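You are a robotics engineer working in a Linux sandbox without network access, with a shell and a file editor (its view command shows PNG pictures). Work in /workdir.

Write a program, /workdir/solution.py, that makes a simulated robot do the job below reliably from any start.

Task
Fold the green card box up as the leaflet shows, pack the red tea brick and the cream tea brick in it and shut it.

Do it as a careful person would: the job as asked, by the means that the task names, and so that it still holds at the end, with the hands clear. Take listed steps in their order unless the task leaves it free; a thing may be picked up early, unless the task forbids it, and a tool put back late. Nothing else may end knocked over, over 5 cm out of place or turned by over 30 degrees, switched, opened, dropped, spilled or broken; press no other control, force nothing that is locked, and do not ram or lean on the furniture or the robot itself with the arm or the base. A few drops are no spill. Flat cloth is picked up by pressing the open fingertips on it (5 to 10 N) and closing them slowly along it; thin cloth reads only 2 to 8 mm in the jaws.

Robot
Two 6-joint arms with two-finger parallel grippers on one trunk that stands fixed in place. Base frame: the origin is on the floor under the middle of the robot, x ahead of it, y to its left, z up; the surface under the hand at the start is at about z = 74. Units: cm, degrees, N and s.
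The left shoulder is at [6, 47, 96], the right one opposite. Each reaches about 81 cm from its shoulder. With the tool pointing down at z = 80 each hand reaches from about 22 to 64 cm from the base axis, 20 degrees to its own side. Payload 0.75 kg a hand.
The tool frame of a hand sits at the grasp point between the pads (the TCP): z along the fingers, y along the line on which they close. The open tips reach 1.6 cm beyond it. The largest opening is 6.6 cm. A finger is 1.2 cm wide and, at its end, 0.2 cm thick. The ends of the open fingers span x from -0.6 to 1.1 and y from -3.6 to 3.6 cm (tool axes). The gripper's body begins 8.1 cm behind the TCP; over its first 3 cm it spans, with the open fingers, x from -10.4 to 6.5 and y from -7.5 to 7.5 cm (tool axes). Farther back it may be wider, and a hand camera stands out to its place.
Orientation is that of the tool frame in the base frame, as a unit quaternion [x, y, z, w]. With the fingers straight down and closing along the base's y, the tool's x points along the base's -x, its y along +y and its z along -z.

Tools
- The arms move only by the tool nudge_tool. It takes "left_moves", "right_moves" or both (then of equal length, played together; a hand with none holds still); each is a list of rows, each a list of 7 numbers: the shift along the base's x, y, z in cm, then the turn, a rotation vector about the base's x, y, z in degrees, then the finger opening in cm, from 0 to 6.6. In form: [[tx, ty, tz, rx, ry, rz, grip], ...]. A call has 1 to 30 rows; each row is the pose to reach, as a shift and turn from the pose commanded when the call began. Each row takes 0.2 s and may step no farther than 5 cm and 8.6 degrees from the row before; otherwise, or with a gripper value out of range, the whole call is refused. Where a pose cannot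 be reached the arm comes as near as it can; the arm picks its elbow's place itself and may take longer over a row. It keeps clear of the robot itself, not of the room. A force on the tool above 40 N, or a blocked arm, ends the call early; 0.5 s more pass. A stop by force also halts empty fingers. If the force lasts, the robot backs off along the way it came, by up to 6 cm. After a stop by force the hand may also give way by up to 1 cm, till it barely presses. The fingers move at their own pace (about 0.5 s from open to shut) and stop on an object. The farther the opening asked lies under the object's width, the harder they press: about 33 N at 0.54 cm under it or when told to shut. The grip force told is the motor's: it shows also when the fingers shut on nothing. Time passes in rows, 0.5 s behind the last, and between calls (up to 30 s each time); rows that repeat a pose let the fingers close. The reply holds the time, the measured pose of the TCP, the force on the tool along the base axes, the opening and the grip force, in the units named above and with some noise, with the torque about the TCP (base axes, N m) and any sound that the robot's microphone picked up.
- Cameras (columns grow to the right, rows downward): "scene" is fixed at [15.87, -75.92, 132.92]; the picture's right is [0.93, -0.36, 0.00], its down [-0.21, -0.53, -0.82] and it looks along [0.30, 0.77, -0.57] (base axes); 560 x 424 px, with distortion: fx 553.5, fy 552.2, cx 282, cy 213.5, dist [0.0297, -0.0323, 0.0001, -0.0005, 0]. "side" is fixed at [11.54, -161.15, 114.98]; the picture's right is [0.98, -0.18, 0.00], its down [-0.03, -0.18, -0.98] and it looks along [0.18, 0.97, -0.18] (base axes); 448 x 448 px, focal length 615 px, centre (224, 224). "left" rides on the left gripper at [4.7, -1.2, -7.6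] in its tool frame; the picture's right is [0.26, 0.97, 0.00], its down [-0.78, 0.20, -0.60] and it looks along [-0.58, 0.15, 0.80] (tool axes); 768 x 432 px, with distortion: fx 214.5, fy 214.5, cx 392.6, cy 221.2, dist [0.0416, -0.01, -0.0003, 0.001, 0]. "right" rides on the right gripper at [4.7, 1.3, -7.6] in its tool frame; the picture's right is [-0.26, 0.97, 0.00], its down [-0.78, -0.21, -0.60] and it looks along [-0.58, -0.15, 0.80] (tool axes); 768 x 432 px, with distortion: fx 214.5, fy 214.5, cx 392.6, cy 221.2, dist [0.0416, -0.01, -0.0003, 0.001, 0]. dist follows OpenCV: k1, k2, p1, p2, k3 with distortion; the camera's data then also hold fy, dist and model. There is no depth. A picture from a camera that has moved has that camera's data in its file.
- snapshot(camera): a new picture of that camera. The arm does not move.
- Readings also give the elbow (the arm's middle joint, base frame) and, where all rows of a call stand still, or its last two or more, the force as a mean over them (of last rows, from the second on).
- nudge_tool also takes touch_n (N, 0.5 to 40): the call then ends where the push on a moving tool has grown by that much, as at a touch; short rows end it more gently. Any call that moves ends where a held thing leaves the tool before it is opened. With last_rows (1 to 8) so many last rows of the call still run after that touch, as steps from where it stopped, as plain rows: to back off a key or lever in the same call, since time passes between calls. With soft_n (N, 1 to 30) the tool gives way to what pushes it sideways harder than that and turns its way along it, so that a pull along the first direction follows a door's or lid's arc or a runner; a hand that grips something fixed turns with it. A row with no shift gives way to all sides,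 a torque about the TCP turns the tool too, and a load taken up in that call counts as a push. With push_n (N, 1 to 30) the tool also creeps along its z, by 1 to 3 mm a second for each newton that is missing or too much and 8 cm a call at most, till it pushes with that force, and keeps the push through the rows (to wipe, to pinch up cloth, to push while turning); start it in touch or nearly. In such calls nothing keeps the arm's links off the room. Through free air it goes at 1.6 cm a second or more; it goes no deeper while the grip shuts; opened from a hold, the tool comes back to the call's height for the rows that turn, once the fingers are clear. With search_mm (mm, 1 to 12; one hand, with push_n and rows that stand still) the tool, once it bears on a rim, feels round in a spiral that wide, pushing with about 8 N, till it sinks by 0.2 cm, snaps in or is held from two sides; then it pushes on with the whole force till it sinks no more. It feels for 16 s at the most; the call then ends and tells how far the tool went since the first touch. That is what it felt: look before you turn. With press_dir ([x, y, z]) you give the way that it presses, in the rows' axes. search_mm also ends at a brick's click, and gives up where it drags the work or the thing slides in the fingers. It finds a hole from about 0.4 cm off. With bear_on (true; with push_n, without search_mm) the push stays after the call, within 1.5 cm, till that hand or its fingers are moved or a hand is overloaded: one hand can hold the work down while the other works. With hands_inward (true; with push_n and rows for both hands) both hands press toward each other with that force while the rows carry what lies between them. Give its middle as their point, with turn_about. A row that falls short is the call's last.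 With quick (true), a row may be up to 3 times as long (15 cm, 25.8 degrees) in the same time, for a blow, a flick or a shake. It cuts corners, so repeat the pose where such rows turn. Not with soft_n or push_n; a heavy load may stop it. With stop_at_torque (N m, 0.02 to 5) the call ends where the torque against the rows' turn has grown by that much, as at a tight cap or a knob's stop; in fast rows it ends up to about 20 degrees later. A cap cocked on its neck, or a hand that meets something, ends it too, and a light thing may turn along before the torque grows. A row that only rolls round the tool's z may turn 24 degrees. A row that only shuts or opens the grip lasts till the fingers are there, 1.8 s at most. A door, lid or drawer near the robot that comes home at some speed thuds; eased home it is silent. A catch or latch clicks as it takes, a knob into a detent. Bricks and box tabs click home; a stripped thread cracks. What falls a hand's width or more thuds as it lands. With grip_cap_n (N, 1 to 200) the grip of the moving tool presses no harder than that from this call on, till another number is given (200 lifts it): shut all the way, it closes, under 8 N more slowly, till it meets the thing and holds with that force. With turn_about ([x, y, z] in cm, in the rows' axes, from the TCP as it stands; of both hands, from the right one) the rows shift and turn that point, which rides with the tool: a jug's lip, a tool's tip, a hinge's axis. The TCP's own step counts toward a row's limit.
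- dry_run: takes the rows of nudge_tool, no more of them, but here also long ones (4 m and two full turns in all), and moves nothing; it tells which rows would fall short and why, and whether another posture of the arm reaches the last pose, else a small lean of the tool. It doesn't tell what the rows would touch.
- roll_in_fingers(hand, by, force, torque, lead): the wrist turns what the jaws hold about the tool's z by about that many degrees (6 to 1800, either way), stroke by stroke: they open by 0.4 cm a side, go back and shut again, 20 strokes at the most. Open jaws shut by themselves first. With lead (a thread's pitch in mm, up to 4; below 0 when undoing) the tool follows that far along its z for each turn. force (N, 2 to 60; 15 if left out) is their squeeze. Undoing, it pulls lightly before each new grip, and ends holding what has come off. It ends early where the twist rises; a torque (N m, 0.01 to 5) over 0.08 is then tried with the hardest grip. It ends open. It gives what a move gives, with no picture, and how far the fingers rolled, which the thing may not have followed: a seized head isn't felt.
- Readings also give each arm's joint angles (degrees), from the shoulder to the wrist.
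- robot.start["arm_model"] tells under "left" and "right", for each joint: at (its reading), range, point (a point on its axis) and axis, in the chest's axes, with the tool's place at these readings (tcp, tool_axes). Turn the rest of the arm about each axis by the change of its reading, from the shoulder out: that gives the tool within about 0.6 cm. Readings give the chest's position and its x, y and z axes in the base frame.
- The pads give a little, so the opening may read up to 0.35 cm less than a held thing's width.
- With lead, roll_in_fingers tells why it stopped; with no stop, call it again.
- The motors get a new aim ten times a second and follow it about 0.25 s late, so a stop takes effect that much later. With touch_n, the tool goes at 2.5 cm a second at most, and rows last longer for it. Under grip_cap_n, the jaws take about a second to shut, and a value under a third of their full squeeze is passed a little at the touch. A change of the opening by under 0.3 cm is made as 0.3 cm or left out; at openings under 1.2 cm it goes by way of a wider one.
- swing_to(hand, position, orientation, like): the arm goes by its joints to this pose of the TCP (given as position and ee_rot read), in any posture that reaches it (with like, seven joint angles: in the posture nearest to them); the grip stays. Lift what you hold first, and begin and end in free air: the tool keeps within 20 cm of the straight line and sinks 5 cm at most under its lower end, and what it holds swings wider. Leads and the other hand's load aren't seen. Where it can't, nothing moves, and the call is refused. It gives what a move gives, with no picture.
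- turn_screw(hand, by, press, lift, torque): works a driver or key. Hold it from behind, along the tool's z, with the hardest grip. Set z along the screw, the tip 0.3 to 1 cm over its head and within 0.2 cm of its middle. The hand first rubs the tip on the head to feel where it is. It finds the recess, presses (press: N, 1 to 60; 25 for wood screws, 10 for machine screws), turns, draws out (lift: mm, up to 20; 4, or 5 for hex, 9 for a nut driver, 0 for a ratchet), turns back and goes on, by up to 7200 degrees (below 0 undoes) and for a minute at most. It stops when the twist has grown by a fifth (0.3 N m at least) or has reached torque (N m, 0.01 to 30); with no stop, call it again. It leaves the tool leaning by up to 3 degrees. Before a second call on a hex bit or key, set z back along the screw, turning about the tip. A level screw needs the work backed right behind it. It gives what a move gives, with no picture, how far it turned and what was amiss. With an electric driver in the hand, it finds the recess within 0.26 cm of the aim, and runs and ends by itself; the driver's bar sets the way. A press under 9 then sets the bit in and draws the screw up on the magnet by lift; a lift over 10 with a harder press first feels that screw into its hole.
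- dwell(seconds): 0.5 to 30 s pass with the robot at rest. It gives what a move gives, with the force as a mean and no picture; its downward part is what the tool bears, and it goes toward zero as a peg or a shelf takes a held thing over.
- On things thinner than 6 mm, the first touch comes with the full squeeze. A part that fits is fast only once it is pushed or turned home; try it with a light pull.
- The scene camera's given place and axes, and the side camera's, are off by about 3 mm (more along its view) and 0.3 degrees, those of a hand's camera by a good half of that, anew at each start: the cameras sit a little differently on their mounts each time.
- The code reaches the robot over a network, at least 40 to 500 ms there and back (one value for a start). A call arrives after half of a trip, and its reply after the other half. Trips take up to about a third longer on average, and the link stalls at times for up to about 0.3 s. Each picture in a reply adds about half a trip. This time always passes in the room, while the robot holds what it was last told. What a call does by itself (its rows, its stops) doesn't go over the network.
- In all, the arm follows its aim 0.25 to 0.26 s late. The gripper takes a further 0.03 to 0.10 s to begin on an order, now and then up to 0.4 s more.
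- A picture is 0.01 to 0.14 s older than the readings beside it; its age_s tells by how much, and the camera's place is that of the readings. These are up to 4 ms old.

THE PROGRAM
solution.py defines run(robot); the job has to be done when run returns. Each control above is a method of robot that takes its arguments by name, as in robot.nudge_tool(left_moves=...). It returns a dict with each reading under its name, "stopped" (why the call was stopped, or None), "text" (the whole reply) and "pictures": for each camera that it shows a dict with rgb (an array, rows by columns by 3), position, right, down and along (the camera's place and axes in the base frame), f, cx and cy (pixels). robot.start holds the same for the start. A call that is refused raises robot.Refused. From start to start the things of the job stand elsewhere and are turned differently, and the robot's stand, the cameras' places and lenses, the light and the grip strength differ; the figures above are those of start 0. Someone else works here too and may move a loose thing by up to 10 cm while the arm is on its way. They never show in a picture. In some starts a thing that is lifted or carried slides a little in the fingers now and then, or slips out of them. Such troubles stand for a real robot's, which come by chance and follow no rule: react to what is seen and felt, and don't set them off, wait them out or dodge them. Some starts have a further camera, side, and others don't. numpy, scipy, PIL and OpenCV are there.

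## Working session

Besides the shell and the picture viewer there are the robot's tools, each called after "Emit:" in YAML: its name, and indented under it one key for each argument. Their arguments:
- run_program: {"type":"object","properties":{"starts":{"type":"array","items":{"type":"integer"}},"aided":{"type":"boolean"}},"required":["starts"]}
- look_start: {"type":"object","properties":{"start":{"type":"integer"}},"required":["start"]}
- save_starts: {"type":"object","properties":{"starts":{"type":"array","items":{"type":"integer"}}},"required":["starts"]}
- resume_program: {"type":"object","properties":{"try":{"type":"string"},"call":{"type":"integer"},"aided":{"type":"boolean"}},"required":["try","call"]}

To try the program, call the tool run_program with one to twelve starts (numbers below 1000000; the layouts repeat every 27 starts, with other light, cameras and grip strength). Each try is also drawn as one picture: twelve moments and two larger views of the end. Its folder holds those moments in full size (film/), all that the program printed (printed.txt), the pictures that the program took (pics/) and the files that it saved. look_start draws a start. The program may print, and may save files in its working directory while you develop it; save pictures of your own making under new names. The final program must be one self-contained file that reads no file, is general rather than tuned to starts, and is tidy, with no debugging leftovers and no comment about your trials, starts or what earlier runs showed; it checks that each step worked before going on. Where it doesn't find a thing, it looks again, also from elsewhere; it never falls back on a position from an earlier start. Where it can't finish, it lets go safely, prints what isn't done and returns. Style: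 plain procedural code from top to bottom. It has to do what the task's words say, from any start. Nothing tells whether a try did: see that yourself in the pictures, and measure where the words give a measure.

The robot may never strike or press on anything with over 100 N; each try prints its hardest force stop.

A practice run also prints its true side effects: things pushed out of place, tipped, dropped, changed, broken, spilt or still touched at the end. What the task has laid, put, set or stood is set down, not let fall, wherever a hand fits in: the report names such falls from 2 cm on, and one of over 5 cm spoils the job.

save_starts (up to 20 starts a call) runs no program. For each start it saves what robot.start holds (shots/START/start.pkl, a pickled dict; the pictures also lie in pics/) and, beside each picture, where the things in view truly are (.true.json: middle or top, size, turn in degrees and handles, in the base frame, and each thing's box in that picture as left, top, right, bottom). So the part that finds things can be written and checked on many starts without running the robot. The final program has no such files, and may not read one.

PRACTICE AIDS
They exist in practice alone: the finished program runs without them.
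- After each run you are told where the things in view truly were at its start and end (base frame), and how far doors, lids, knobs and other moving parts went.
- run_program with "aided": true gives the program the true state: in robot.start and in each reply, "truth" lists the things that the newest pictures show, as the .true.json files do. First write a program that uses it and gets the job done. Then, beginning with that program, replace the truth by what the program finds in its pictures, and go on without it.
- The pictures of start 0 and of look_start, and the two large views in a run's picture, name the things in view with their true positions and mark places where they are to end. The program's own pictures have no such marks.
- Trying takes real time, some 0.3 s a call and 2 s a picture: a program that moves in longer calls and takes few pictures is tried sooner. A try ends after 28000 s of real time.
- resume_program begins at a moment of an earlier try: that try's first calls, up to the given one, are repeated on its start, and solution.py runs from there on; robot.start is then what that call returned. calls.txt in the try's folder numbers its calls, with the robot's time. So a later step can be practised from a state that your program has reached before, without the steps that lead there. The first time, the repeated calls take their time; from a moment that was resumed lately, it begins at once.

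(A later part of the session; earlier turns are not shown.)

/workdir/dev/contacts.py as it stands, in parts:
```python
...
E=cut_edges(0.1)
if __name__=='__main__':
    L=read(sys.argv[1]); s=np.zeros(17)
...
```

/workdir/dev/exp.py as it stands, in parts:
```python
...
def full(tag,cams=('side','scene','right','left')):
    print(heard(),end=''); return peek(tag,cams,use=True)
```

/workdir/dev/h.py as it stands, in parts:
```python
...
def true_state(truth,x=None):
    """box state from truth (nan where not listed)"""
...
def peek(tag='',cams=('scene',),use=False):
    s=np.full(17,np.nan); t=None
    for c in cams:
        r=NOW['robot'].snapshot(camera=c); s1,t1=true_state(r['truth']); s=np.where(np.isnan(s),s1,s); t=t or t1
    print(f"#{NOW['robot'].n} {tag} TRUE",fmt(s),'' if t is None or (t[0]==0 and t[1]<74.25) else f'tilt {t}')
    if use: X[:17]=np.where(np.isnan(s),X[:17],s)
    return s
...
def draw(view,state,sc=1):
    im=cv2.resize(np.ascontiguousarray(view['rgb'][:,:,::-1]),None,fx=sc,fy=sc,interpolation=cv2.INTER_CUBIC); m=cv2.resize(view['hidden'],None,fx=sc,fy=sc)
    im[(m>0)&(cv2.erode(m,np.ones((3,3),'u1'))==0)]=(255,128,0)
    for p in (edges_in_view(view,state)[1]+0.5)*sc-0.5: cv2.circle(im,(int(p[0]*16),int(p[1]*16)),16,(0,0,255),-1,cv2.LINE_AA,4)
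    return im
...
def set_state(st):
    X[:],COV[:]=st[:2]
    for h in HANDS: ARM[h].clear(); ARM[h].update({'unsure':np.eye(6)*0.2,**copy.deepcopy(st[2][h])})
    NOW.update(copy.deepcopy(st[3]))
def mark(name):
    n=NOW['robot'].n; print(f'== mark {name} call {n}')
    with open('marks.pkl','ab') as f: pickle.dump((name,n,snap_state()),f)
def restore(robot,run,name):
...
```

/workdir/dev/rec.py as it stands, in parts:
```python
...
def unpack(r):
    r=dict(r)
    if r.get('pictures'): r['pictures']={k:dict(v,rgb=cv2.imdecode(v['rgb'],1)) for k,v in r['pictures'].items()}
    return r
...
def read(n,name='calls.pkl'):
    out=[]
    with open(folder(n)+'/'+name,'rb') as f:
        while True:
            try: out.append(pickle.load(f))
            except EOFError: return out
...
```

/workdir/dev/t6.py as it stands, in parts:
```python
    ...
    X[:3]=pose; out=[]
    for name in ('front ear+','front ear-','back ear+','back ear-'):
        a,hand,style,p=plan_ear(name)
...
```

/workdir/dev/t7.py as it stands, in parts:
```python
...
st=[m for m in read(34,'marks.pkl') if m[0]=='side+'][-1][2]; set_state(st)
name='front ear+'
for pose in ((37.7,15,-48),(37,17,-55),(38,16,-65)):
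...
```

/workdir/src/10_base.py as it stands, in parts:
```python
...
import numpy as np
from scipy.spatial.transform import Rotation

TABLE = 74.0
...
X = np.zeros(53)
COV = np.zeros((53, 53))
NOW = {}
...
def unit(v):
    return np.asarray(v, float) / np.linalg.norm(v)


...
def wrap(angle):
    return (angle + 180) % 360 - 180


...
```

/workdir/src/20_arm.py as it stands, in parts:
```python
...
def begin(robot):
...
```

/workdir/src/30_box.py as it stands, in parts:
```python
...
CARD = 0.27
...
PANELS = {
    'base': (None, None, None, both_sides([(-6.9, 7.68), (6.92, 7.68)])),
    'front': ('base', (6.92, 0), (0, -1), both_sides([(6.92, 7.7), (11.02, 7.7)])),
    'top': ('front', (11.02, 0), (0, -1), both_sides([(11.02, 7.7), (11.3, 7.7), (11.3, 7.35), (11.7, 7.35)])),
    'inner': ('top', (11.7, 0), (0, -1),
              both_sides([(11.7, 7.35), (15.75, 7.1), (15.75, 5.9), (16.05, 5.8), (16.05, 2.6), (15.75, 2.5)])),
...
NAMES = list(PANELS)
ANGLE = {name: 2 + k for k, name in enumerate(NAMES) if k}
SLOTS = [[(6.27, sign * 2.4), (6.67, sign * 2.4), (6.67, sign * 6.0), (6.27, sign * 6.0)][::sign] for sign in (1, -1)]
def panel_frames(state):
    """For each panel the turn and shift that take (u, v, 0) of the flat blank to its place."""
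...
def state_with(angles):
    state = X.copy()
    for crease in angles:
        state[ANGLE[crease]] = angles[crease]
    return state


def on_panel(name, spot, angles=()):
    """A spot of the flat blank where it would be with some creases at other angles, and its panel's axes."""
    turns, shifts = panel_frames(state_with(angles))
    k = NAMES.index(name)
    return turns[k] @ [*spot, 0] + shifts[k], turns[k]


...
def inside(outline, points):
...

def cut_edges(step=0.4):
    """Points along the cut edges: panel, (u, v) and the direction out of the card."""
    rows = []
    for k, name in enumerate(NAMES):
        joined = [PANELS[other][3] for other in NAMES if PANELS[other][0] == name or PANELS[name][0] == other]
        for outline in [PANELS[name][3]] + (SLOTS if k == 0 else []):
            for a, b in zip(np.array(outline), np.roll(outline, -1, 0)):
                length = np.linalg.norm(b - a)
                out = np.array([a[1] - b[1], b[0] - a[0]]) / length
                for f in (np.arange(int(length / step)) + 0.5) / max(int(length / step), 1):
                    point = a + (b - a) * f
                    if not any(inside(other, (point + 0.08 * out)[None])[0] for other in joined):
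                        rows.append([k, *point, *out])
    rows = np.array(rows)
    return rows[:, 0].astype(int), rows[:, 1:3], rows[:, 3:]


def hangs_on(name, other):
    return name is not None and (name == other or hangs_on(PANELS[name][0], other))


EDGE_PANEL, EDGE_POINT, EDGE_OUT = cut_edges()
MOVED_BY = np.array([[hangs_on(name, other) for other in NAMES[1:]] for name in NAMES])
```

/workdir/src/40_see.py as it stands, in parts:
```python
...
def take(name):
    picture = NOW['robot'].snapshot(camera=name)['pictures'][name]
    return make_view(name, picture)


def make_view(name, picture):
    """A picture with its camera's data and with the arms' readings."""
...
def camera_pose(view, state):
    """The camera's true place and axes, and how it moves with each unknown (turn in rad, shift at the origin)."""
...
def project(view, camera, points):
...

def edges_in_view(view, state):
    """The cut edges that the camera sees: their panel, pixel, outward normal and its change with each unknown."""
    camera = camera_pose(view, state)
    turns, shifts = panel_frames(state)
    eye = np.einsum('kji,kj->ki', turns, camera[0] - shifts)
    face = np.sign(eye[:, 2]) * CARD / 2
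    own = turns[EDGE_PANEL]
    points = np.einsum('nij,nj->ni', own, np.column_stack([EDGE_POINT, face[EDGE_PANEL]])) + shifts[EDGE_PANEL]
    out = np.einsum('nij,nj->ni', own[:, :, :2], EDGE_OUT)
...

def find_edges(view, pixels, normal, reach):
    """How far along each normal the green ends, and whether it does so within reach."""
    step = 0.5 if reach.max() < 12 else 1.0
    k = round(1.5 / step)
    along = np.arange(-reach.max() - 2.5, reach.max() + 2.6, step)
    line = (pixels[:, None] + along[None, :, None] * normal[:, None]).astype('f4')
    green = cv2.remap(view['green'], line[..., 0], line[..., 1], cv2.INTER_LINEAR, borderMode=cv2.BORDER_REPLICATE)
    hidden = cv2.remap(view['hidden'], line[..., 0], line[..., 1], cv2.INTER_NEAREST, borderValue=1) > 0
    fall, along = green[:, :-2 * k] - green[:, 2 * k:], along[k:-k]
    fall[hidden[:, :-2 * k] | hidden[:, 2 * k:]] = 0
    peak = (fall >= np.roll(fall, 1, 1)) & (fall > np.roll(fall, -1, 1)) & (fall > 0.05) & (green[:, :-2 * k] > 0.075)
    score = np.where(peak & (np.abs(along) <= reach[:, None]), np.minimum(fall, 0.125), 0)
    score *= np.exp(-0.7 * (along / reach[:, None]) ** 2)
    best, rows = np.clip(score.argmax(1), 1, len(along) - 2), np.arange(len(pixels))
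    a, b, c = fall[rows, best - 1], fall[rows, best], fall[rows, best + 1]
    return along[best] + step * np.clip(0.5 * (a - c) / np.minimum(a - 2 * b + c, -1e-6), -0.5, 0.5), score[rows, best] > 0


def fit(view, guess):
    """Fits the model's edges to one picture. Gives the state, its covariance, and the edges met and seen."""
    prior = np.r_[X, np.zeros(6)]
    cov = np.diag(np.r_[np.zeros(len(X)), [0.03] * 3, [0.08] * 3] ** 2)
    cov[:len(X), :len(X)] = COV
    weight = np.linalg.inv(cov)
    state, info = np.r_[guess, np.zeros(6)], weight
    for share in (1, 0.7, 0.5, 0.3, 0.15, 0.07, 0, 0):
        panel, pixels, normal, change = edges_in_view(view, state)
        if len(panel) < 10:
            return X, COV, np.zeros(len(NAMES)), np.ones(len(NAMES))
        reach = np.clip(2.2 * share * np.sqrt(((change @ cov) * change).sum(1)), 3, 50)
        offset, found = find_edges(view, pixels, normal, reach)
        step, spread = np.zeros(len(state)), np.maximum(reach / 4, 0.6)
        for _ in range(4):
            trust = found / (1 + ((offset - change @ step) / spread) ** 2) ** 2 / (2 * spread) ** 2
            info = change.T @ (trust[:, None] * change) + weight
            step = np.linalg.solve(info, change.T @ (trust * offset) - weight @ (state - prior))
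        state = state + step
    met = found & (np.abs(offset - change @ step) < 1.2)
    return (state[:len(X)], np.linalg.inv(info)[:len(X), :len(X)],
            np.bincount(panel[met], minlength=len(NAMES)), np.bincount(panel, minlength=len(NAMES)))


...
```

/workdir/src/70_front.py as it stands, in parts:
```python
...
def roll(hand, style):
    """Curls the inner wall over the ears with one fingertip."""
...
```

View /workdir/v.png

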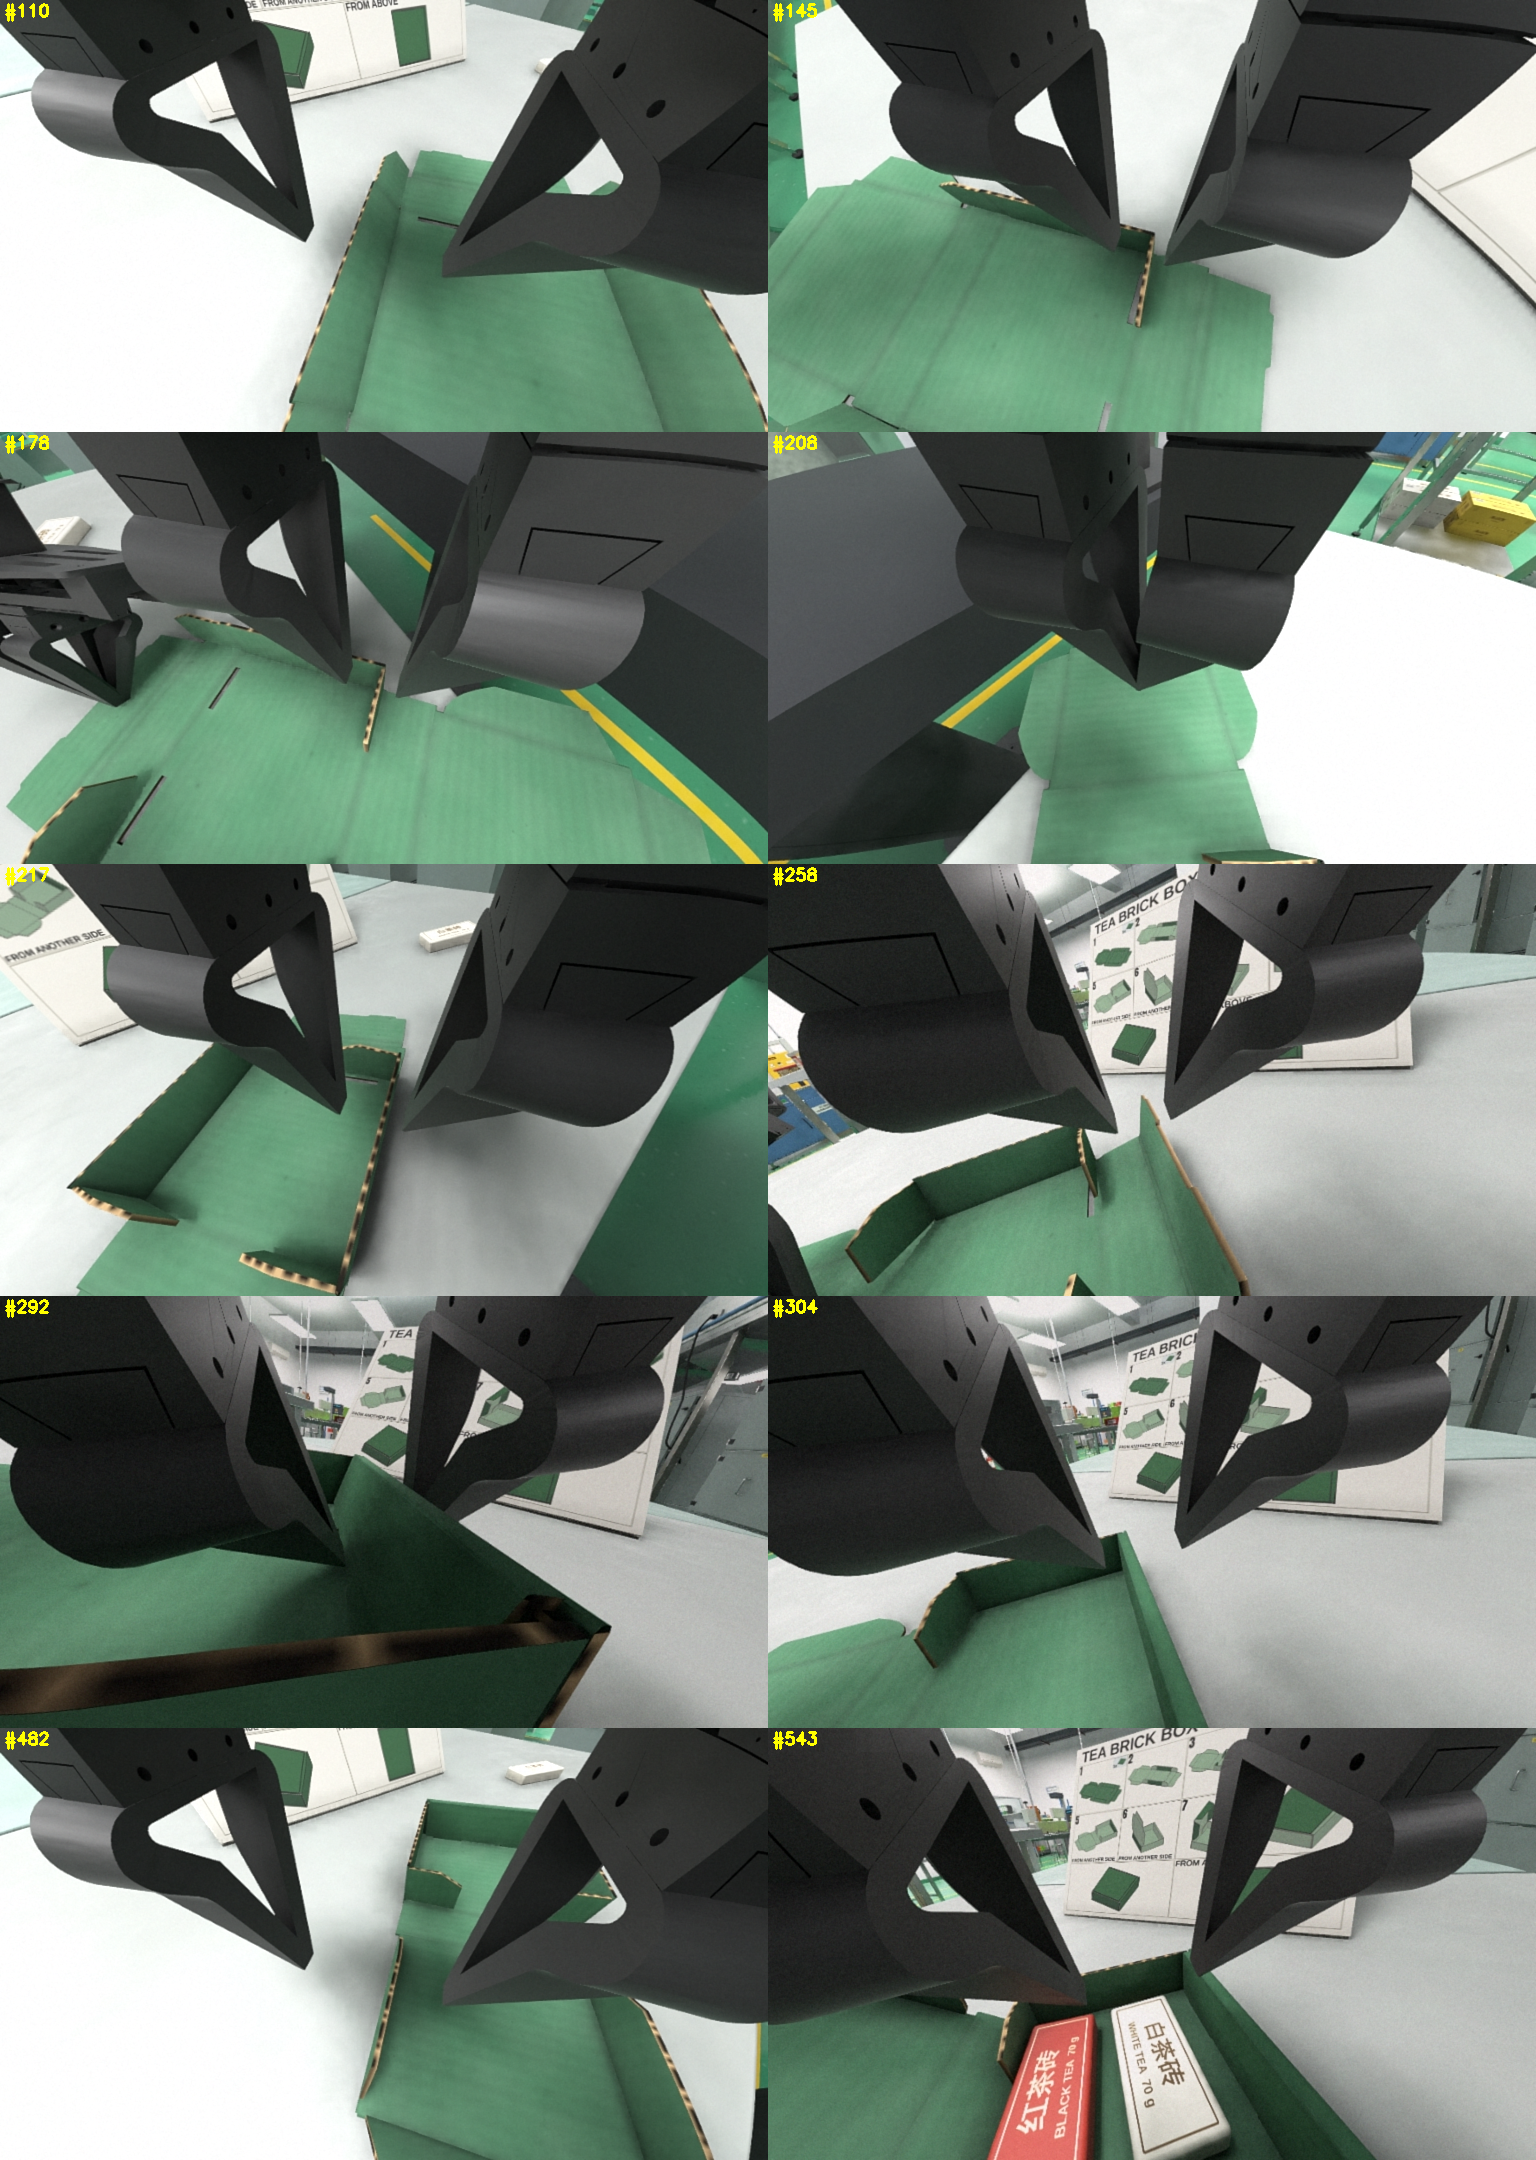

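```bash
cd /workdir; cp -r src dev/src_v1; python - <<'EOF'
import re
s=open('src/30_box.py').read()
a=s.index('def cut_edges'); 
s=s[:a]+'''def hangs_on(name, other):
    return name is not None and (name == other or hangs_on(PANELS[name][0], other))


def borders(name):
    """The straight pieces of a panel's outline: their starts, their runs, and which of them are creases."""
    outlines = [np.array(outline) for outline in [PANELS[name][3]] + (SLOTS if name == 'base' else [])]
    starts = np.vstack(outlines)
    runs = np.vstack([np.roll(outline, -1, 0) - outline for outline in outlines])
    beyond = starts + runs / 2 + 0.08 * runs[:, ::-1] * [-1, 1] / np.linalg.norm(runs, axis=1, keepdims=True)
    joined = [PANELS[other][3] for other in NAMES if PANELS[other][0] == name or PANELS[name][0] == other]
    return starts, runs, np.any([inside(outline, beyond) for outline in joined], axis=0)


def edge_points(step=0.45):
    """Points along all outlines, on both faces of the card: their panel, their place on it, the outline's direction."""
    rows = []
    for k, (starts, runs, _) in enumerate(BORDERS):
        for start, run in zip(starts, runs):
            count = int(np.linalg.norm(run) / step)
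            rows += [[k, *(start + run * (n + 0.5) / count), face * CARD / 2, *unit(run), 0]
                     for n in range(count) for face in (1, -1)]
    rows = np.array(rows)
    return rows[:, 0].astype(int), rows[:, 1:4], rows[:, 4:]


def outline_points(state):
    turns, shifts = panel_frames(state)
    return np.einsum('nij,nj->ni', turns[EDGE_PANEL], EDGE_POINT) + shifts[EDGE_PANEL]


def cast(frames, eye, rays):
    """How far rays from an eye go till they meet the card, and whether they meet green there: cut edges are brown."""
    far, green = np.full(len(rays), np.inf), np.zeros(len(rays), bool)
    for own, shift, (starts, runs, creases) in zip(*frames, BORDERS):
        origin, d = (eye - shift) @ own, rays @ own + 1e-9
        w = starts - origin[:2]
        det = d[:, :1] * runs[:, 1] - d[:, 1:2] * runs[:, 0]
        t, f = (w[:, 0] * runs[:, 1] - w[:, 1] * runs[:, 0]) / det, (w[:, 0] * d[:, 1:2] - w[:, 1] * d[:, :1]) / det
        crosses = (f >= 0) & (f < 1) & (t > 0)
        face = (np.sign(origin[2]) * CARD / 2 - origin[2]) / d[:, 2:]
        on_face = (face > 0) & ((crosses & (t > face)).sum(1, keepdims=True) % 2 == 1)
        hits = np.hstack([np.where(crosses & (np.abs(origin[2] + t * d[:, 2:]) <= CARD / 2), t, np.inf),
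                          np.where(on_face, face, np.inf)])
        nearer = hits.min(1) < far
        far[nearer], green[nearer] = hits.min(1)[nearer], np.r_[creases, True][hits[nearer].argmin(1)]
    return far, green


BORDERS = [borders(name) for name in NAMES]
EDGE_PANEL, EDGE_POINT, EDGE_RUN = edge_points()
MOVED_BY = np.array([[hangs_on(name, other) for other in NAMES[1:]] for name in NAMES])
'''
open('src/30_box.py','w').write(s)

s=open('src/45_room.py').read()
s=s.replace('''    turns, shifts = panel_frames(state_with(angles))
    points = np.einsum('nij,nj->ni', turns[EDGE_PANEL, :, :2], EDGE_POINT) + shifts[EDGE_PANEL]
''','''    points = outline_points(state_with(angles))[::3]
''')
open('src/45_room.py','w').write(s)

s=open('src/40_see.py').read()
a=s.index('def edges_in_view'); b=s.index('def find_edges')
s=s[:a]+'''def in_sight(view, camera, points):
    """Pixels of some points, and which of them lie in the picture clear of the robot."""
    pixels = project(view, camera, points)
    seen = ((points - camera[0]) @ camera[1][:, 2] > 1.5) & (pixels > 3).all(1)
    seen &= (pixels < np.array(view['green'].shape[::-1]) - 4).all(1)
    seen[seen] = view['hidden'][pixels[seen, 1].astype(int), pixels[seen, 0].astype(int)] == 0
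    return pixels, seen


def edges_in_view(view, state, panels):
    """Where the green of some panels should end in a picture: panel, pixel, normal, and its change with each unknown."""
    camera, frames = camera_pose(view, state), panel_frames(state)
    points = outline_points(state)
    pixels, seen = in_sight(view, camera, points)
    index = np.flatnonzero(seen & panels[EDGE_PANEL])
    panel, points, pixels = EDGE_PANEL[index], points[index], pixels[index]
    rays, run = points - camera[0], np.einsum('nij,nj->ni', frames[0][panel], EDGE_RUN[index])
    slope = (project(view, camera, points[:, None] + 0.01 * np.eye(3)) - pixels[:, None]) / 0.01
    normal = np.einsum('ni,nij->nj', run, slope)[:, ::-1] * [-1, 1]
    normal /= np.linalg.norm(normal, axis=1, keepdims=True) + 1e-9
    pull = np.einsum('nij,nj->ni', slope, normal)
    pixel_aside = pull / (pull ** 2).sum(1, keepdims=True)
    far, green = (part.reshape(2, -1) for part in
                  cast(frames, camera[0], np.vstack([rays - 0.3 * pixel_aside, rays + 0.3 * pixel_aside])))
    way = green[0].astype(int) - green[1]
    seen = (way != 0) & (far.max(0) > 0.985)
    wide = 1.5 * (way[:, None] * pixel_aside)[seen]
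    green = cast(frames, camera[0], np.vstack([rays[seen] - wide, rays[seen] + wide]))[1].reshape(2, -1)
    seen[seen] = green[0] & ~green[1]
    moves = -camera[2]
    moves[3:5, :2] = np.eye(2)
    moves[:, 2] = np.r_[EZ, np.cross(frames[1][0], EZ)] * RAD
    for name, own, shift in list(zip(NAMES, *frames))[1:]:
        axis = own @ [*PANELS[name][2], 0]
        moves[:, ANGLE[name]] = np.r_[axis, np.cross(shift + own @ [*PANELS[name][1], 0], axis)] * RAD
    pull = (pull * way[:, None])[seen]
    change = np.hstack([np.cross(points[seen], pull), pull]) @ moves
    change[:, 3:17] *= MOVED_BY[panel[seen]]
    return panel[seen], pixels[seen], (normal * way[:, None])[seen], change


'''+s[b:]
a=s.index('def fit(')
s=s[:a]+'''def fit(view, guess, panels, doubts):
    """Fits some panels' edges to a picture, seeking them as widely as the doubts ask.

    Gives the state, its covariance, and for each panel how many edge points were met and how many sought."""
    prior = np.r_[X, np.zeros(6)]
    cov = np.diag(np.r_[np.zeros(len(X)), [0.03] * 3, [0.08] * 3] ** 2)
    cov[:len(X), :len(X)] = COV
    weight = np.linalg.inv(cov)
    state, info = np.r_[guess, np.zeros(6)], weight
    for share in (1, 0.6, 0.35, 0.2, 0.1, 0, 0):
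        panel, pixels, normal, change = edges_in_view(view, state, panels)
        if len(panel) < 10:
            return guess, COV, np.zeros(len(NAMES)), np.ones(len(NAMES))
        known = change[:, :len(X)]
        reach = np.clip(2.2 * share * np.sqrt(((known @ doubts) * known).sum(1)), 3, 50)
        offset, found = find_edges(view, pixels, normal, reach)
        step, spread = np.zeros(len(state)), np.maximum(reach / 4, 0.6)
        for _ in range(4):
            trust = found / (1 + ((offset - change @ step) / spread) ** 2) ** 2 / (2 * spread) ** 2
            info = change.T @ (trust[:, None] * change) + weight
            step = np.linalg.solve(info, change.T @ (trust * offset) - weight @ (state - prior))
        state = state + step
    met = found & (np.abs(offset - change @ step) < 1.2)
    return (state[:len(X)], np.linalg.inv(info)[:len(X), :len(X)],
            np.bincount(panel[met], minlength=len(NAMES)), np.bincount(panel, minlength=len(NAMES)))


def scan(view, state, name, panels):
    """The angle of one crease at which some panels' edges fit a picture best."""
    spread = np.sqrt(COV[ANGLE[name], ANGLE[name]])
    angles = np.arange(max(X[ANGLE[name]] - 3 * spread, 0), min(X[ANGLE[name]] + 3 * spread, 125), 2.0)
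    state, scores = state.copy(), []
    for angle in angles:
        state[ANGLE[name]] = angle
        _, pixels, normal, _ = edges_in_view(view, state, panels)
        offset, found = find_edges(view, pixels, normal, np.full(len(pixels), 3.0)) if len(pixels) else (0, 0)
        scores.append(np.sum(found * (1.5 - 0.1 * offset ** 2) - 0.5) - 2 * ((angle - X[ANGLE[name]]) / spread) ** 2)
    return angles[np.argmax(scores)] if scores else X[ANGLE[name]]


def match(view, guess, doubts):
    """Fits the panels whose place is known well, and then finds the others, from the base outward."""
    loose = np.diag(COV)[3:17] > 5 ** 2
    scale = np.ones(len(X))
    scale[3:17][loose] = 2.5 / np.sqrt(np.diag(doubts)[3:17][loose])
    doubts = doubts * scale * scale[:, None]
    result = fit(view, guess, ~MOVED_BY[:, loose].any(1), doubts)
    if loose.any():
        state = result[0].copy()
        for k in np.flatnonzero(loose):
            loose[k] = False
            state[3 + k] = scan(view, state, NAMES[k + 1], MOVED_BY[:, k] & ~MOVED_BY[:, loose].any(1))
        result = fit(view, state, np.ones(len(NAMES), bool), doubts * 0.2)
    return result


def merit(result):
    return 1.5 * result[2].sum() - 0.5 * result[3].sum()


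def accept(result):
    good = result[2].sum() > max(0.55 * result[3].sum(), 25)
    if good:
        X[:], COV[:] = result[0], (result[1] + result[1].T) / 2
    NOW['fit'] = result[2], result[3]
    return good


def update(view, tries=5):
    """Improves what is known by a picture, if the model fits it."""
    chance, spread, results = np.random.default_rng(0), np.linalg.cholesky(COV), []
    for k in range(tries):
        guess = X + (spread @ chance.normal(size=len(X)) if k else 0)
        guess[3:17] = X[3:17]
        results.append(match(view, guess, COV))
        if results[-1][2].sum() > 0.8 * results[-1][3].sum():
            break
    return accept(max(results, key=merit))


def doubt(index, by):
    """Allows for a change in part of the state."""
    index = np.arange(len(X))[index]
    COV[index, index] += np.square(by)
'''
open('src/40_see.py','w').write(s)
s=open('dev/h.py').read()
s=s.replace("for p in (edges_in_view(view,state)[1]+0.5)*sc-0.5: cv2.circle(im,(int(p[0]*16),int(p[1]*16)),16,(0,0,255),-1,cv2.LINE_AA,4)",
"""_,pix,nor,_=edges_in_view(view,state,np.ones(len(NAMES),bool))
    if len(pix):
        off,found=find_edges(view,pix,nor,np.full(len(pix),3.0))
        for p,ok in zip((pix+0.5)*sc-0.5,found&(abs(off)<1.2)): cv2.circle(im,(int(p[0]*16),int(p[1]*16)),16,(255,0,255) if ok else (0,0,255),-1,cv2.LINE_AA,4)""")
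open('dev/h.py','w').write(s)
EOF
cat > dev/tv.py <<'EOF'
from h import *
def views(run,calls=None):
    L=read(run); M=read(run,'marks.pkl'); reply=None
    for n,x in enumerate(L):
        if x[0] not in('snapshot','old') and 'left_position' in x[2]: reply=x[2]
        if x[0]=='snapshot' and (n in calls if calls else x[1]['camera'] in HANDS):
            ms=[m for m in M if m[1]<=n]
            if not ms: continue
            set_state(ms[-1][2]); NOW['reply']=reply
            t=true_state(x[2]['truth'])[0]; X[:17]=np.where(np.isnan(t),X[:17],t)
            c=x[1]['camera']; yield n,make_view(c,unpack(x[2])['pictures'][c])
if __name__=='__main__':
    rng=np.random.default_rng(1); ims=[]
    for run,jobs in ((61,{97:'side+',110:'side+',120:'side+',145:'front ear+',165:'back ear+',178:'back ear-',202:'front ear-'}),(62,{217:'side-',232:'front',258:'front top inner',304:'front top inner'}),(68,{455:'flap',468:'flap',482:'flap',515:'back lid',521:'back',543:'back'}),(70,{604:'lid',634:'lid back'})):
        for n,v in views(run,jobs):
            T=X.copy(); COV[:17]=0; COV[:,:17]=0; COV[:17,:17]=np.diag(np.r_[.4,.4,1.5,np.where(T[3:17]>3,2,0.1)]**2); doubt(slice(17,29),0.1)
            X[:17]+=rng.normal(size=17)*np.sqrt(np.diag(COV)[:17])
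            names=[jobs[n]] if jobs[n] in NAMES else jobs[n].split()
            for k in names: s=25 if len(names)==1 else 10; X[ANGLE[k]]=max(X[ANGLE[k]]+rng.normal()*s,0); doubt(ANGLE[k],s)
            t0=time.time(); ok=update(v); m,s=NOW['fit']
            print(run,n,ok,f'{m.sum():.0f}/{s.sum():.0f} {time.time()-t0:.1f}s err',(X-T)[:3],' '.join(f'{k} {X[ANGLE[k]]:.0f}({T[ANGLE[k]]:.0f})±{COV[ANGLE[k],ANGLE[k]]**.5:.1f} {m[NAMES.index(k)]}/{s[NAMES.index(k)]}' for k in names),'max',np.abs(X-T)[3:17].max().round(1))
            if n in(110,178,258,304,482,543,515,634): ims.append(draw(v,X)[::-1,::-1])
    cv2.imwrite('/workdir/v.png',np.vstack([np.hstack(ims[k:k+2]) for k in range(0,len(ims)-1,2)]))
EOF
cd dev; python tv.py
```

```text
61 97 True 102/134 2.3s err [-0.04 -0.04 -0.17] side+ 22(21)±2.4 29/31 max 1.4
61 110 True 107/109 0.6s err [-0.08 -0.04 -0.06] side+ 53(53)±1.0 28/29 max 1.3
61 120 True 94/98 0.6s err [-0.13 -0.1   0.01] side+ 80(81)±0.9 26/29 max 0.9
61 145 True 87/133 2.8s err [ 0.07 -0.31  0.07] front ear+ 83(85)±0.8 13/23 max 2.1
61 165 True 100/153 2.3s err [-0.1   0.   -0.05] back ear+ 90(87)±0.7 18/28 max 3.2
61 178 True 129/220 2.6s err [ 0.16  0.03 -0.32] back ear- 88(87)±0.8 35/35 max 2.2
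61 202 True 160/198 2.5s err [ 0.05  0.14 -1.15] front ear- 85(88)±0.6 15/24 max 2.8
62 217 True 213/241 0.6s err [-0.15 -0.13 -0.1 ] side- 84(83)±0.4 92/96 max 2.1
62 232 True 98/118 2.4s err [-0.23  0.06  0.11] front 22(22)±0.8 6/6 max 4.3
62 258 False 77/177 2.9s err [-0.25  0.09  1.05] front 24(10)±10.2 4/5 top 65(56)±10.2 0/24 inner 10(8)±10.2 0/59 max 14.5
62 304 False 75/172 3.0s err [-0.37  1.15  1.32] front 76(89)±10.2 23/25 top 100(83)±10.2 0/2 inner 116(96)±10.2 25/34 max 20.4
68 455 True 61/73 0.4s err [-0.07 -0.12 -0.32] flap 23(22)±2.6 45/45 max 3.7
68 468 True 55/66 0.5s err [ 0.01 -0.08 -0.16] flap 65(63)±1.2 37/37 max 4.0
68 482 True 184/205 0.5s err [ 0.   -0.16 -0.13] flap 62(63)±4.8 5/5 max 3.2
68 515 False 44/144 2.3s err [-0.35  0.03  0.67] back 74(47)±10.2 0/32 lid 0(1)±10.0 0/28 max 27.5
68 521 True 64/71 0.5s err [-0.13  0.32 -0.29] back 50(46)±2.5 2/3 max 4.7
68 543 True 46/58 2.2s err [-0.08  0.13 -0.07] back 45(45)±5.1 1/2 max 3.6
70 604 True 109/119 0.6s err [ 0.37  0.19 -0.83] lid 85(85)±1.4 27/28 max 2.8
70 634 True 109/131 0.6s err [-0.07  0.19 -0.83] lid 98(95)±6.6 3/5 back 79(87)±7.0 1/2 max 7.7
```

View /workdir/v.png

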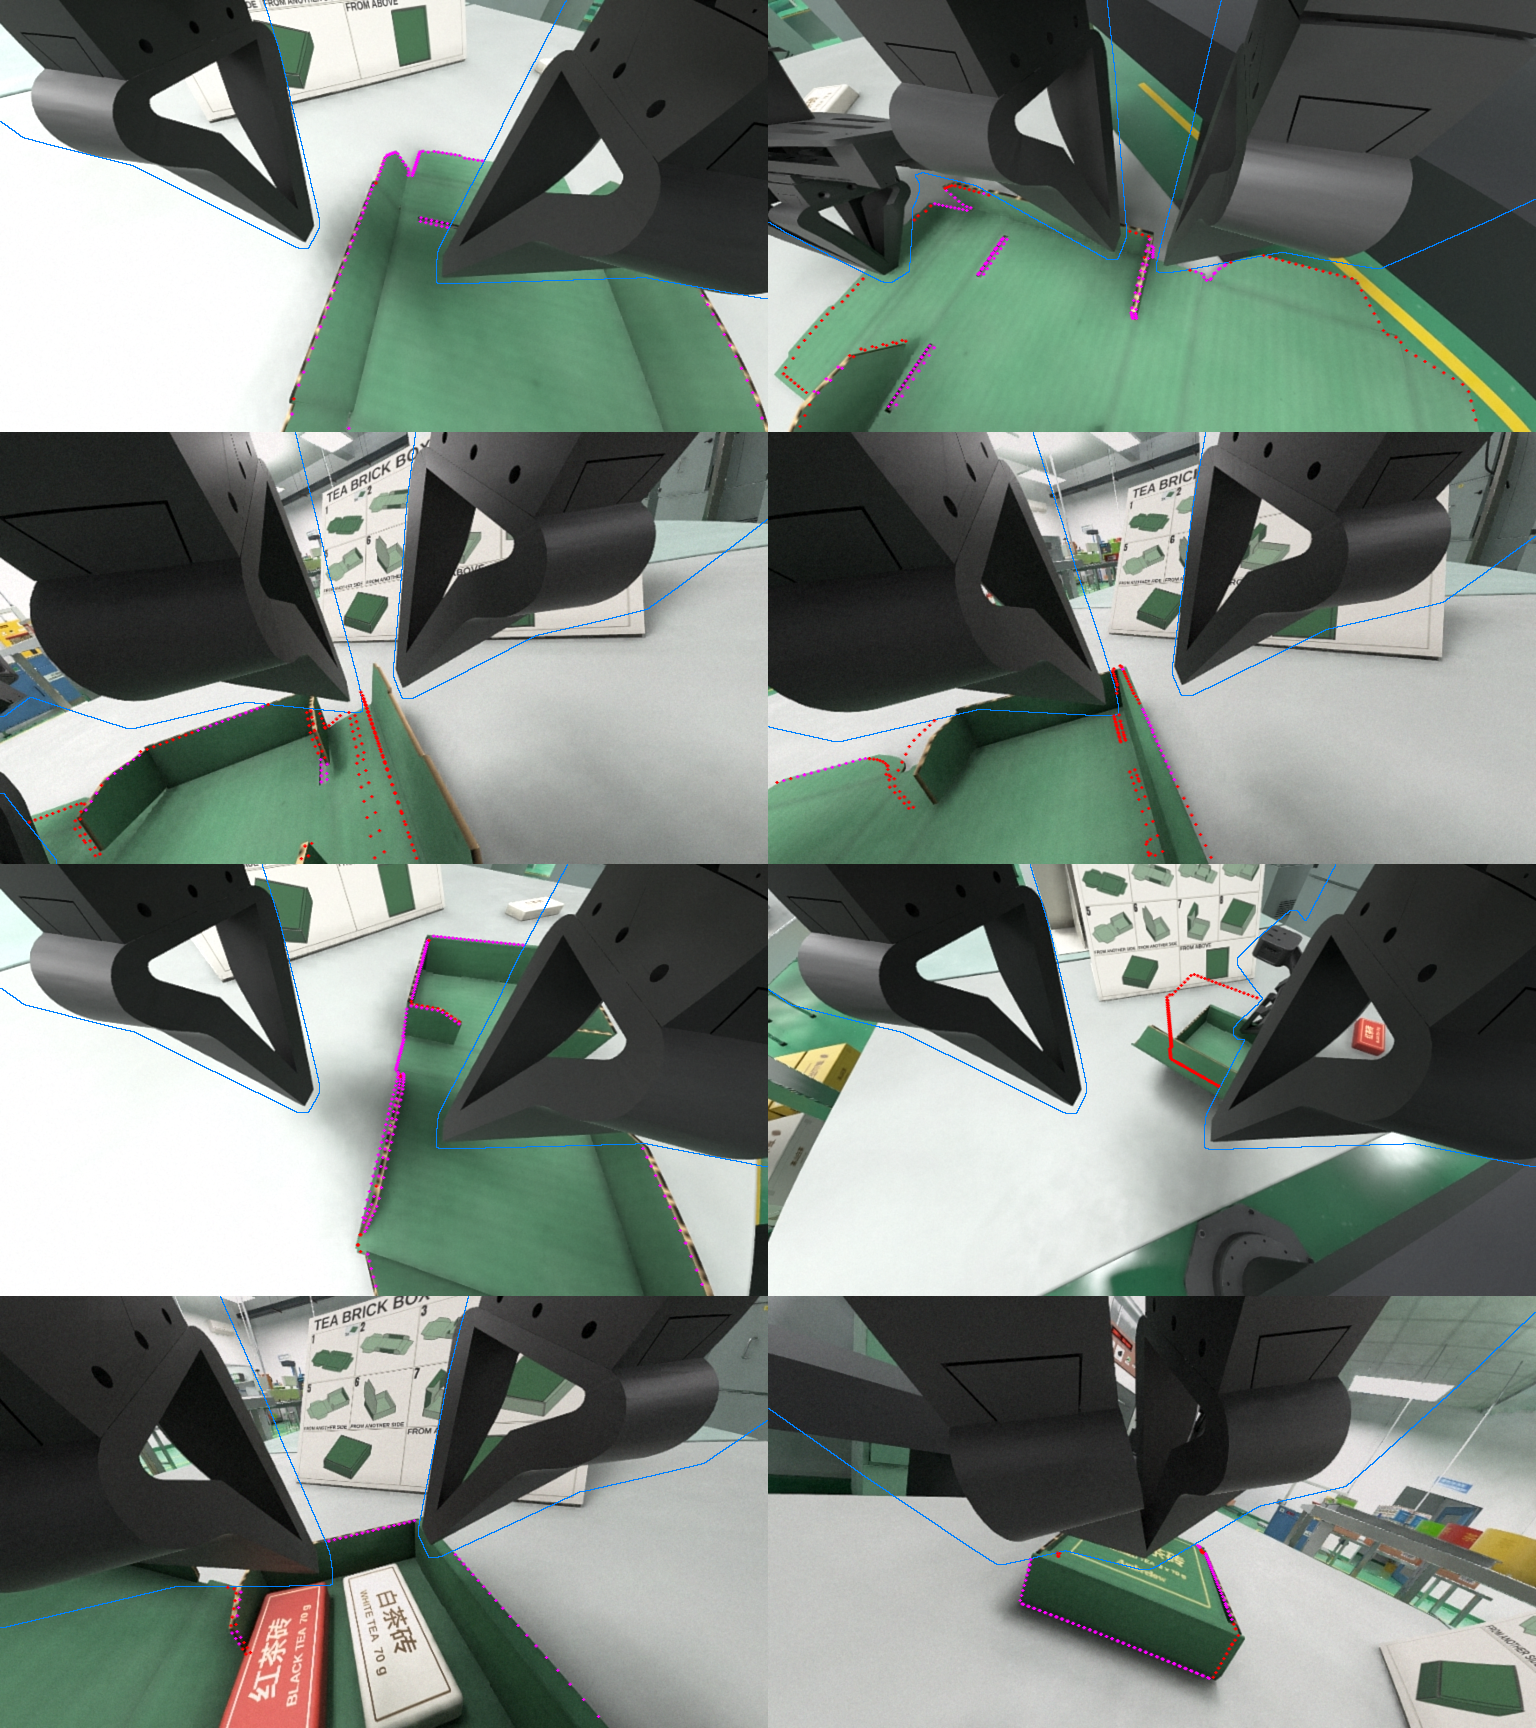

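```bash
cd /workdir; python - <<'EOF'
s=open('src/40_see.py').read()
a=s.index('def scan('); b=s.index('def merit')
s=s[:a]+'''def scan(view, state, k, others):
    """The angle of the k-th crease that fits a picture best, while some other creases are in doubt too."""
    spread = np.sqrt(np.diag(COV)[3:17])
    angles = np.arange(max(X[3 + k] - 3 * spread[k], 0), min(X[3 + k] + 3 * spread[k], 125), 2.5)
    state, scores = state.copy(), []
    for angle in angles:
        state[3 + k] = angle
        _, pixels, normal, change = edges_in_view(view, state, MOVED_BY[:, k])
        reach = np.minimum(2.5 + np.abs(change[:, 3 + k]) + np.abs(change[:, 3:17]) @ (spread * others), 30)
        offset, found = find_edges(view, pixels, normal, reach) if len(pixels) else (0, 0)
        scores.append(np.sum(found * (1.5 - (offset / reach) ** 2) - 0.5) - 2 * ((angle - X[3 + k]) / spread[k]) ** 2)
    return angles[np.argmax(scores)] if scores else X[3 + k]


def match(view, guess, doubts):
    """Fits the panels whose place is known well, and then finds the others, from the base outward."""
    loose = np.diag(COV)[3:17] > 6 ** 2
    scale = np.ones(len(X))
    scale[3:17][loose] = 5 / np.sqrt(np.diag(doubts)[3:17][loose])
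    doubts = doubts * scale * scale[:, None]
    result = fit(view, guess, ~MOVED_BY[:, loose].any(1), doubts)
    if loose.any():
        state = result[0].copy()
        for k in np.flatnonzero(loose):
            loose[k] = False
            state[3 + k] = scan(view, state, k, loose)
        result = fit(view, state, np.ones(len(NAMES), bool), doubts * 0.5)
    return result


'''+s[b:]
s+='''

# ---------------------------------------------------------------- finding things on the table

CELL = 0.5


def level_cells(middle, half, height, cell=CELL):
    steps = np.arange(-half, half + cell / 2, cell)
    x, y = np.meshgrid(middle[0] + steps, middle[1] + steps)
    return np.stack([x, y, np.full_like(x, height)], -1)


def from_above(view, image, cells):
    """A picture laid onto level cells, and which of these it shows."""
    pixels, seen = in_sight(view, camera_pose(view, X), cells.reshape(-1, 3))
    pixels = pixels.reshape(*cells.shape[:2], 2).astype('f4')
    return cv2.remap(image, pixels[..., 0], pixels[..., 1], cv2.INTER_LINEAR), seen.reshape(cells.shape[:2])


def matches(image, cells, pattern, angles):
    """For each angle the best fit of a pattern, turned about its middle, to an image on cells: score, x, y, angle."""
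    half, rows = len(pattern) // 2, []
    for angle in angles:
        turned = cv2.warpAffine(pattern, cv2.getRotationMatrix2D((half, half), -float(angle), 1), pattern.shape)
        _, score, _, (column, row) = cv2.minMaxLoc(cv2.matchTemplate(image, turned, cv2.TM_CCORR))
        rows.append([score, *cells[row + half, column + half, :2], angle])
    return np.array(rows)


def find_box(view, distance, angle):
    """Seeks the box's outline in a picture, up to some distance and angle from where it is thought to be."""
    eye, near, wide = camera_pose(view, X)[0], level_cells(X, 32, TABLE), level_cells(X, 32 + distance, TABLE)
    shape = np.isfinite(cast(panel_frames(X), eye, near.reshape(-1, 3) - eye)[0]).reshape(near.shape[:2]).astype('f4')
    green, seen = from_above(view, np.clip((view['green'] - 0.13) / 0.06, -1, 1) * (view['rgb'].max(2) > 45), wide)
    found = matches((green * seen).astype('f4'), wide, shape - cv2.GaussianBlur(shape, (0, 0), 3),
                    np.arange(-angle, angle, 3))
    peaks = found[found[:, 0] >= maximum_filter1d(found[:, 0], 9)]
    before, results = (X.copy(), COV.copy()), []
    COV[:3], COV[:, :3] = 0, 0
    doubt(slice(0, 3), (1.5, 1.5, 3))
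    for _, x, y, change in peaks[np.argsort(-peaks[:, 0])][:3]:
        X[:3] = x, y, wrap(before[0][2] + change)
        results.append(match(view, X, COV))
    X[:], COV[:] = before
    return accept(max(results, key=merit))
'''
open('src/40_see.py','w').write(s)
s=open('src/10_base.py').read()
s=s.replace('from scipy.spatial','from scipy.ndimage import maximum_filter1d\nfrom scipy.spatial')
open('src/10_base.py','w').write(s)
EOF
cat > dev/tf.py <<'EOF'
from h import *
import json
class R: pass
def load(s):
    r=R(); r.start=pickle.load(open(f'/workdir/shots/{s}/start.pkl','rb')); begin(r)
    th=sum([json.load(open(f))['things'] for f in glob.glob(f'/workdir/shots/{s}/pics/*.true.json')],[])
    return r.start,th
if __name__=='__main__':
  for s in range(27):
    out=[]
    for c in ('scene','left','right'):
        st,th=load(s); T=true_state(th)[0]
        X[:3]=42,5,0; COV[3:17,3:17]=np.eye(14)*0.01; t0=time.time()
        ok=find_box(make_view(c,st['pictures'][c]),25,180); m,n=NOW['fit']
        out.append(f"{c[0]} {int(ok)} {m.sum():3.0f}/{n.sum():3.0f} "+(f"{np.r_[X[:2]-T[:2],wrap(X[2]-T[2])].round(1)}" if ok else ''))
    print(s,' | '.join(out),f'{time.time()-t0:.1f}s')
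EOF
cd dev; python tv.py | cut -c1-170 | sed -n '4,7p;10,11p;15p;19p'; python tf.py
```

```text
61 145 True 87/133 2.5s err [ 0.07 -0.31  0.07] front ear+ 83(85)±0.8 13/23 max 2.1
61 165 True 100/153 2.0s err [-0.1   0.   -0.05] back ear+ 90(87)±0.7 18/28 max 3.2
61 178 True 128/220 2.4s err [ 0.13  0.05 -0.29] back ear- 88(87)±0.8 32/35 max 2.2
61 202 True 160/198 1.9s err [ 0.05  0.14 -1.15] front ear- 85(88)±0.6 16/24 max 2.8
62 258 True 103/129 3.0s err [-0.19  0.18 -0.32] front 10(10)±2.4 6/8 top 57(56)±6.8 0/0 inner 5(8)±7.6 26/32 max 3.2
62 304 False 65/158 3.1s err [-0.37  1.15  1.32] front 76(89)±10.2 32/39 top 100(83)±10.2 0/2 inner 116(96)±10.2 13/20 max 20.4
68 515 True 92/114 0.5s err [-0.35  0.03 -0.7 ] back 57(47)±5.6 0/0 lid -11(1)±7.2 27/28 max 11.5
70 634 True 109/131 0.6s err [-0.07  0.19 -0.83] lid 98(95)±6.6 3/5 back 79(87)±7.0 1/2 max 7.7
0 s 1 389/412 [ 0.3 -0.3 -0.4] | l 0 126/321  | r 1  96/140 [-0.7  0.4  1.5] 0.7s
1 s 1 359/386 [-0.2  0.2  0.1] | l 1 307/341 [ 0.6  0.5 -0.5] | r 1 267/292 [ 1.4 -0.4 -2.4] 0.7s
2 s 1 279/293 [-0.1 -0.1 -0.2] | l 1 316/343 [ 0.5 -0.2  1. ] | r 1 182/194 [-0.3  0.   0. ] 0.7s
3 s 1 318/326 [ 0.  -0.4 -0.2] | l 1 243/281 [1.  1.2 3.4] | r 1 145/206 [-0.7  0.3  0.8] 0.7s
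4 s 1 391/393 [0.6 1.2 0.3] | l 1 220/279 [ 1.1 -0.6 -4.6] | r 0   0/ 15  0.5s
5 s 1 267/306 [-0.3  0.1  0.2] | l 1 239/283 [0.3 0.1 0.7] | r 1 235/255 [ 1.  -0.8 -3.1] 0.8s
6 s 1 230/356 [-0.2  0.4 -0. ] | l 1 209/254 [0.5 0.4 1.3] | r 0   6/ 53  0.5s
7 s 1 233/238 [ 0.3 -0.2 -0.1] | l 1 263/309 [-0.1  0.5  4.1] | r 1 117/151 [-0.6  1.1 -0.2] 0.7s
8 s 1 400/451 [ 0.2  0.  -0. ] | l 1 224/251 [-0.8 -0.8  1.3] | r 1 205/240 [ 0.1  1.  -0.3] 0.7s
9 s 1 488/513 [-0.1 -0.3  0.1] | l 1 250/258 [1.2 1.4 2.5] | r 1 261/269 [ 0.7 -0.1 -0.7] 0.7s
10 s 1 330/408 [-0.1 -0.2  0.1] | l 1 229/282 [-0.   0.5 -2.6] | r 1 153/171 [ 1.1 -0.  -4. ] 0.7s
11 s 1 241/245 [ 0.2 -0.2  0.1] | l 0   0/ 13  | r 1 124/135 [-0.5  0.6  1. ] 0.7s
12 s 1 238/358 [-0.1 -0.6  0.2] | l 1  70/ 87 [ 0.3 -0.1  0. ] | r 1 142/183 [-0.6 -0.2  2. ] 0.7s
13 s 1 229/233 [0.5 1.4 0.1] | l 1 375/421 [0.8 0.5 1.4] | r 1 212/228 [-1.8  0.1  3.9] 0.7s
14 s 1 349/364 [ 0.4 -0.3 -0. ] | l 1 355/396 [ 0.6 -0.2 -1. ] | r 1 215/246 [-1.6  0.1  1.7] 0.6s
15 s 1 386/389 [0.9 1.1 0. ] | l 1 322/354 [ 0.4  0.1 -1.3] | r 0   0/ 15  0.4s
16 s 1 348/362 [ 0.7 -0.1 -0.2] | l 1 370/476 [-0.1  0.6 -0.4] | r 1  55/ 93 [ 4.3  0.5 -7.5] 0.6s
17 s 1 375/380 [ 0.1 -0.2  0.1] | l 1 247/305 [-0.4  0.5  0.4] | r 1 256/280 [ 3.5 -0.7 -6.4] 0.7s
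18 s 1 252/299 [-0.4 -0.1 -0. ] | l 1 243/270 [ 0.5  0.2 -0.7] | r 0  23/ 51  0.5s
19 s 1 305/387 [-0.3  0.5  0.1] | l 1 301/397 [ 1.6  1.5 -0.5] | r 0   0/ 15  0.5s
20 s 1 522/524 [0.2 0.3 0.1] | l 1 317/354 [0.5 0.5 0.1] | r 1 131/158 [-1.3  0.   3.9] 0.7s
21 s 1 227/231 [ 0.   1.1 -0.4] | l 1 323/353 [0.3 0.  0.9] | r 1 107/131 [-0.4  0.1 -1.5] 0.7s
22 s 1 462/481 [ 0.1 -0.1  0.2] | l 1 365/384 [ 0.3  0.2 -0.8] | r 1 133/154 [0.1 0.3 0.4] 0.7s
23 s 1 366/378 [-1.7  0.1  0.3] | l 1 277/298 [-0.1  0.7  3.3] | r 1 121/141 [ 0.3 -0.3 -1. ] 0.6s
24 s 1 423/447 [ 0.5 -0.2  0.1] | l 1 324/343 [ 0.  -0.2 -1.6] | r 1 177/188 [ 0.7 -0.3 -1.3] 0.7s
25 s 1 347/383 [ 0.8 -0.9  0.3] | l 1 374/480 [0.5 1.4 2.5] | r 0  38/199  0.7s
26 s 1 276/361 [-1.4  1.1 -0.3] | l 1 228/277 [-0.3  0.6  1.8] | r 0   6/ 71  0.5s
```

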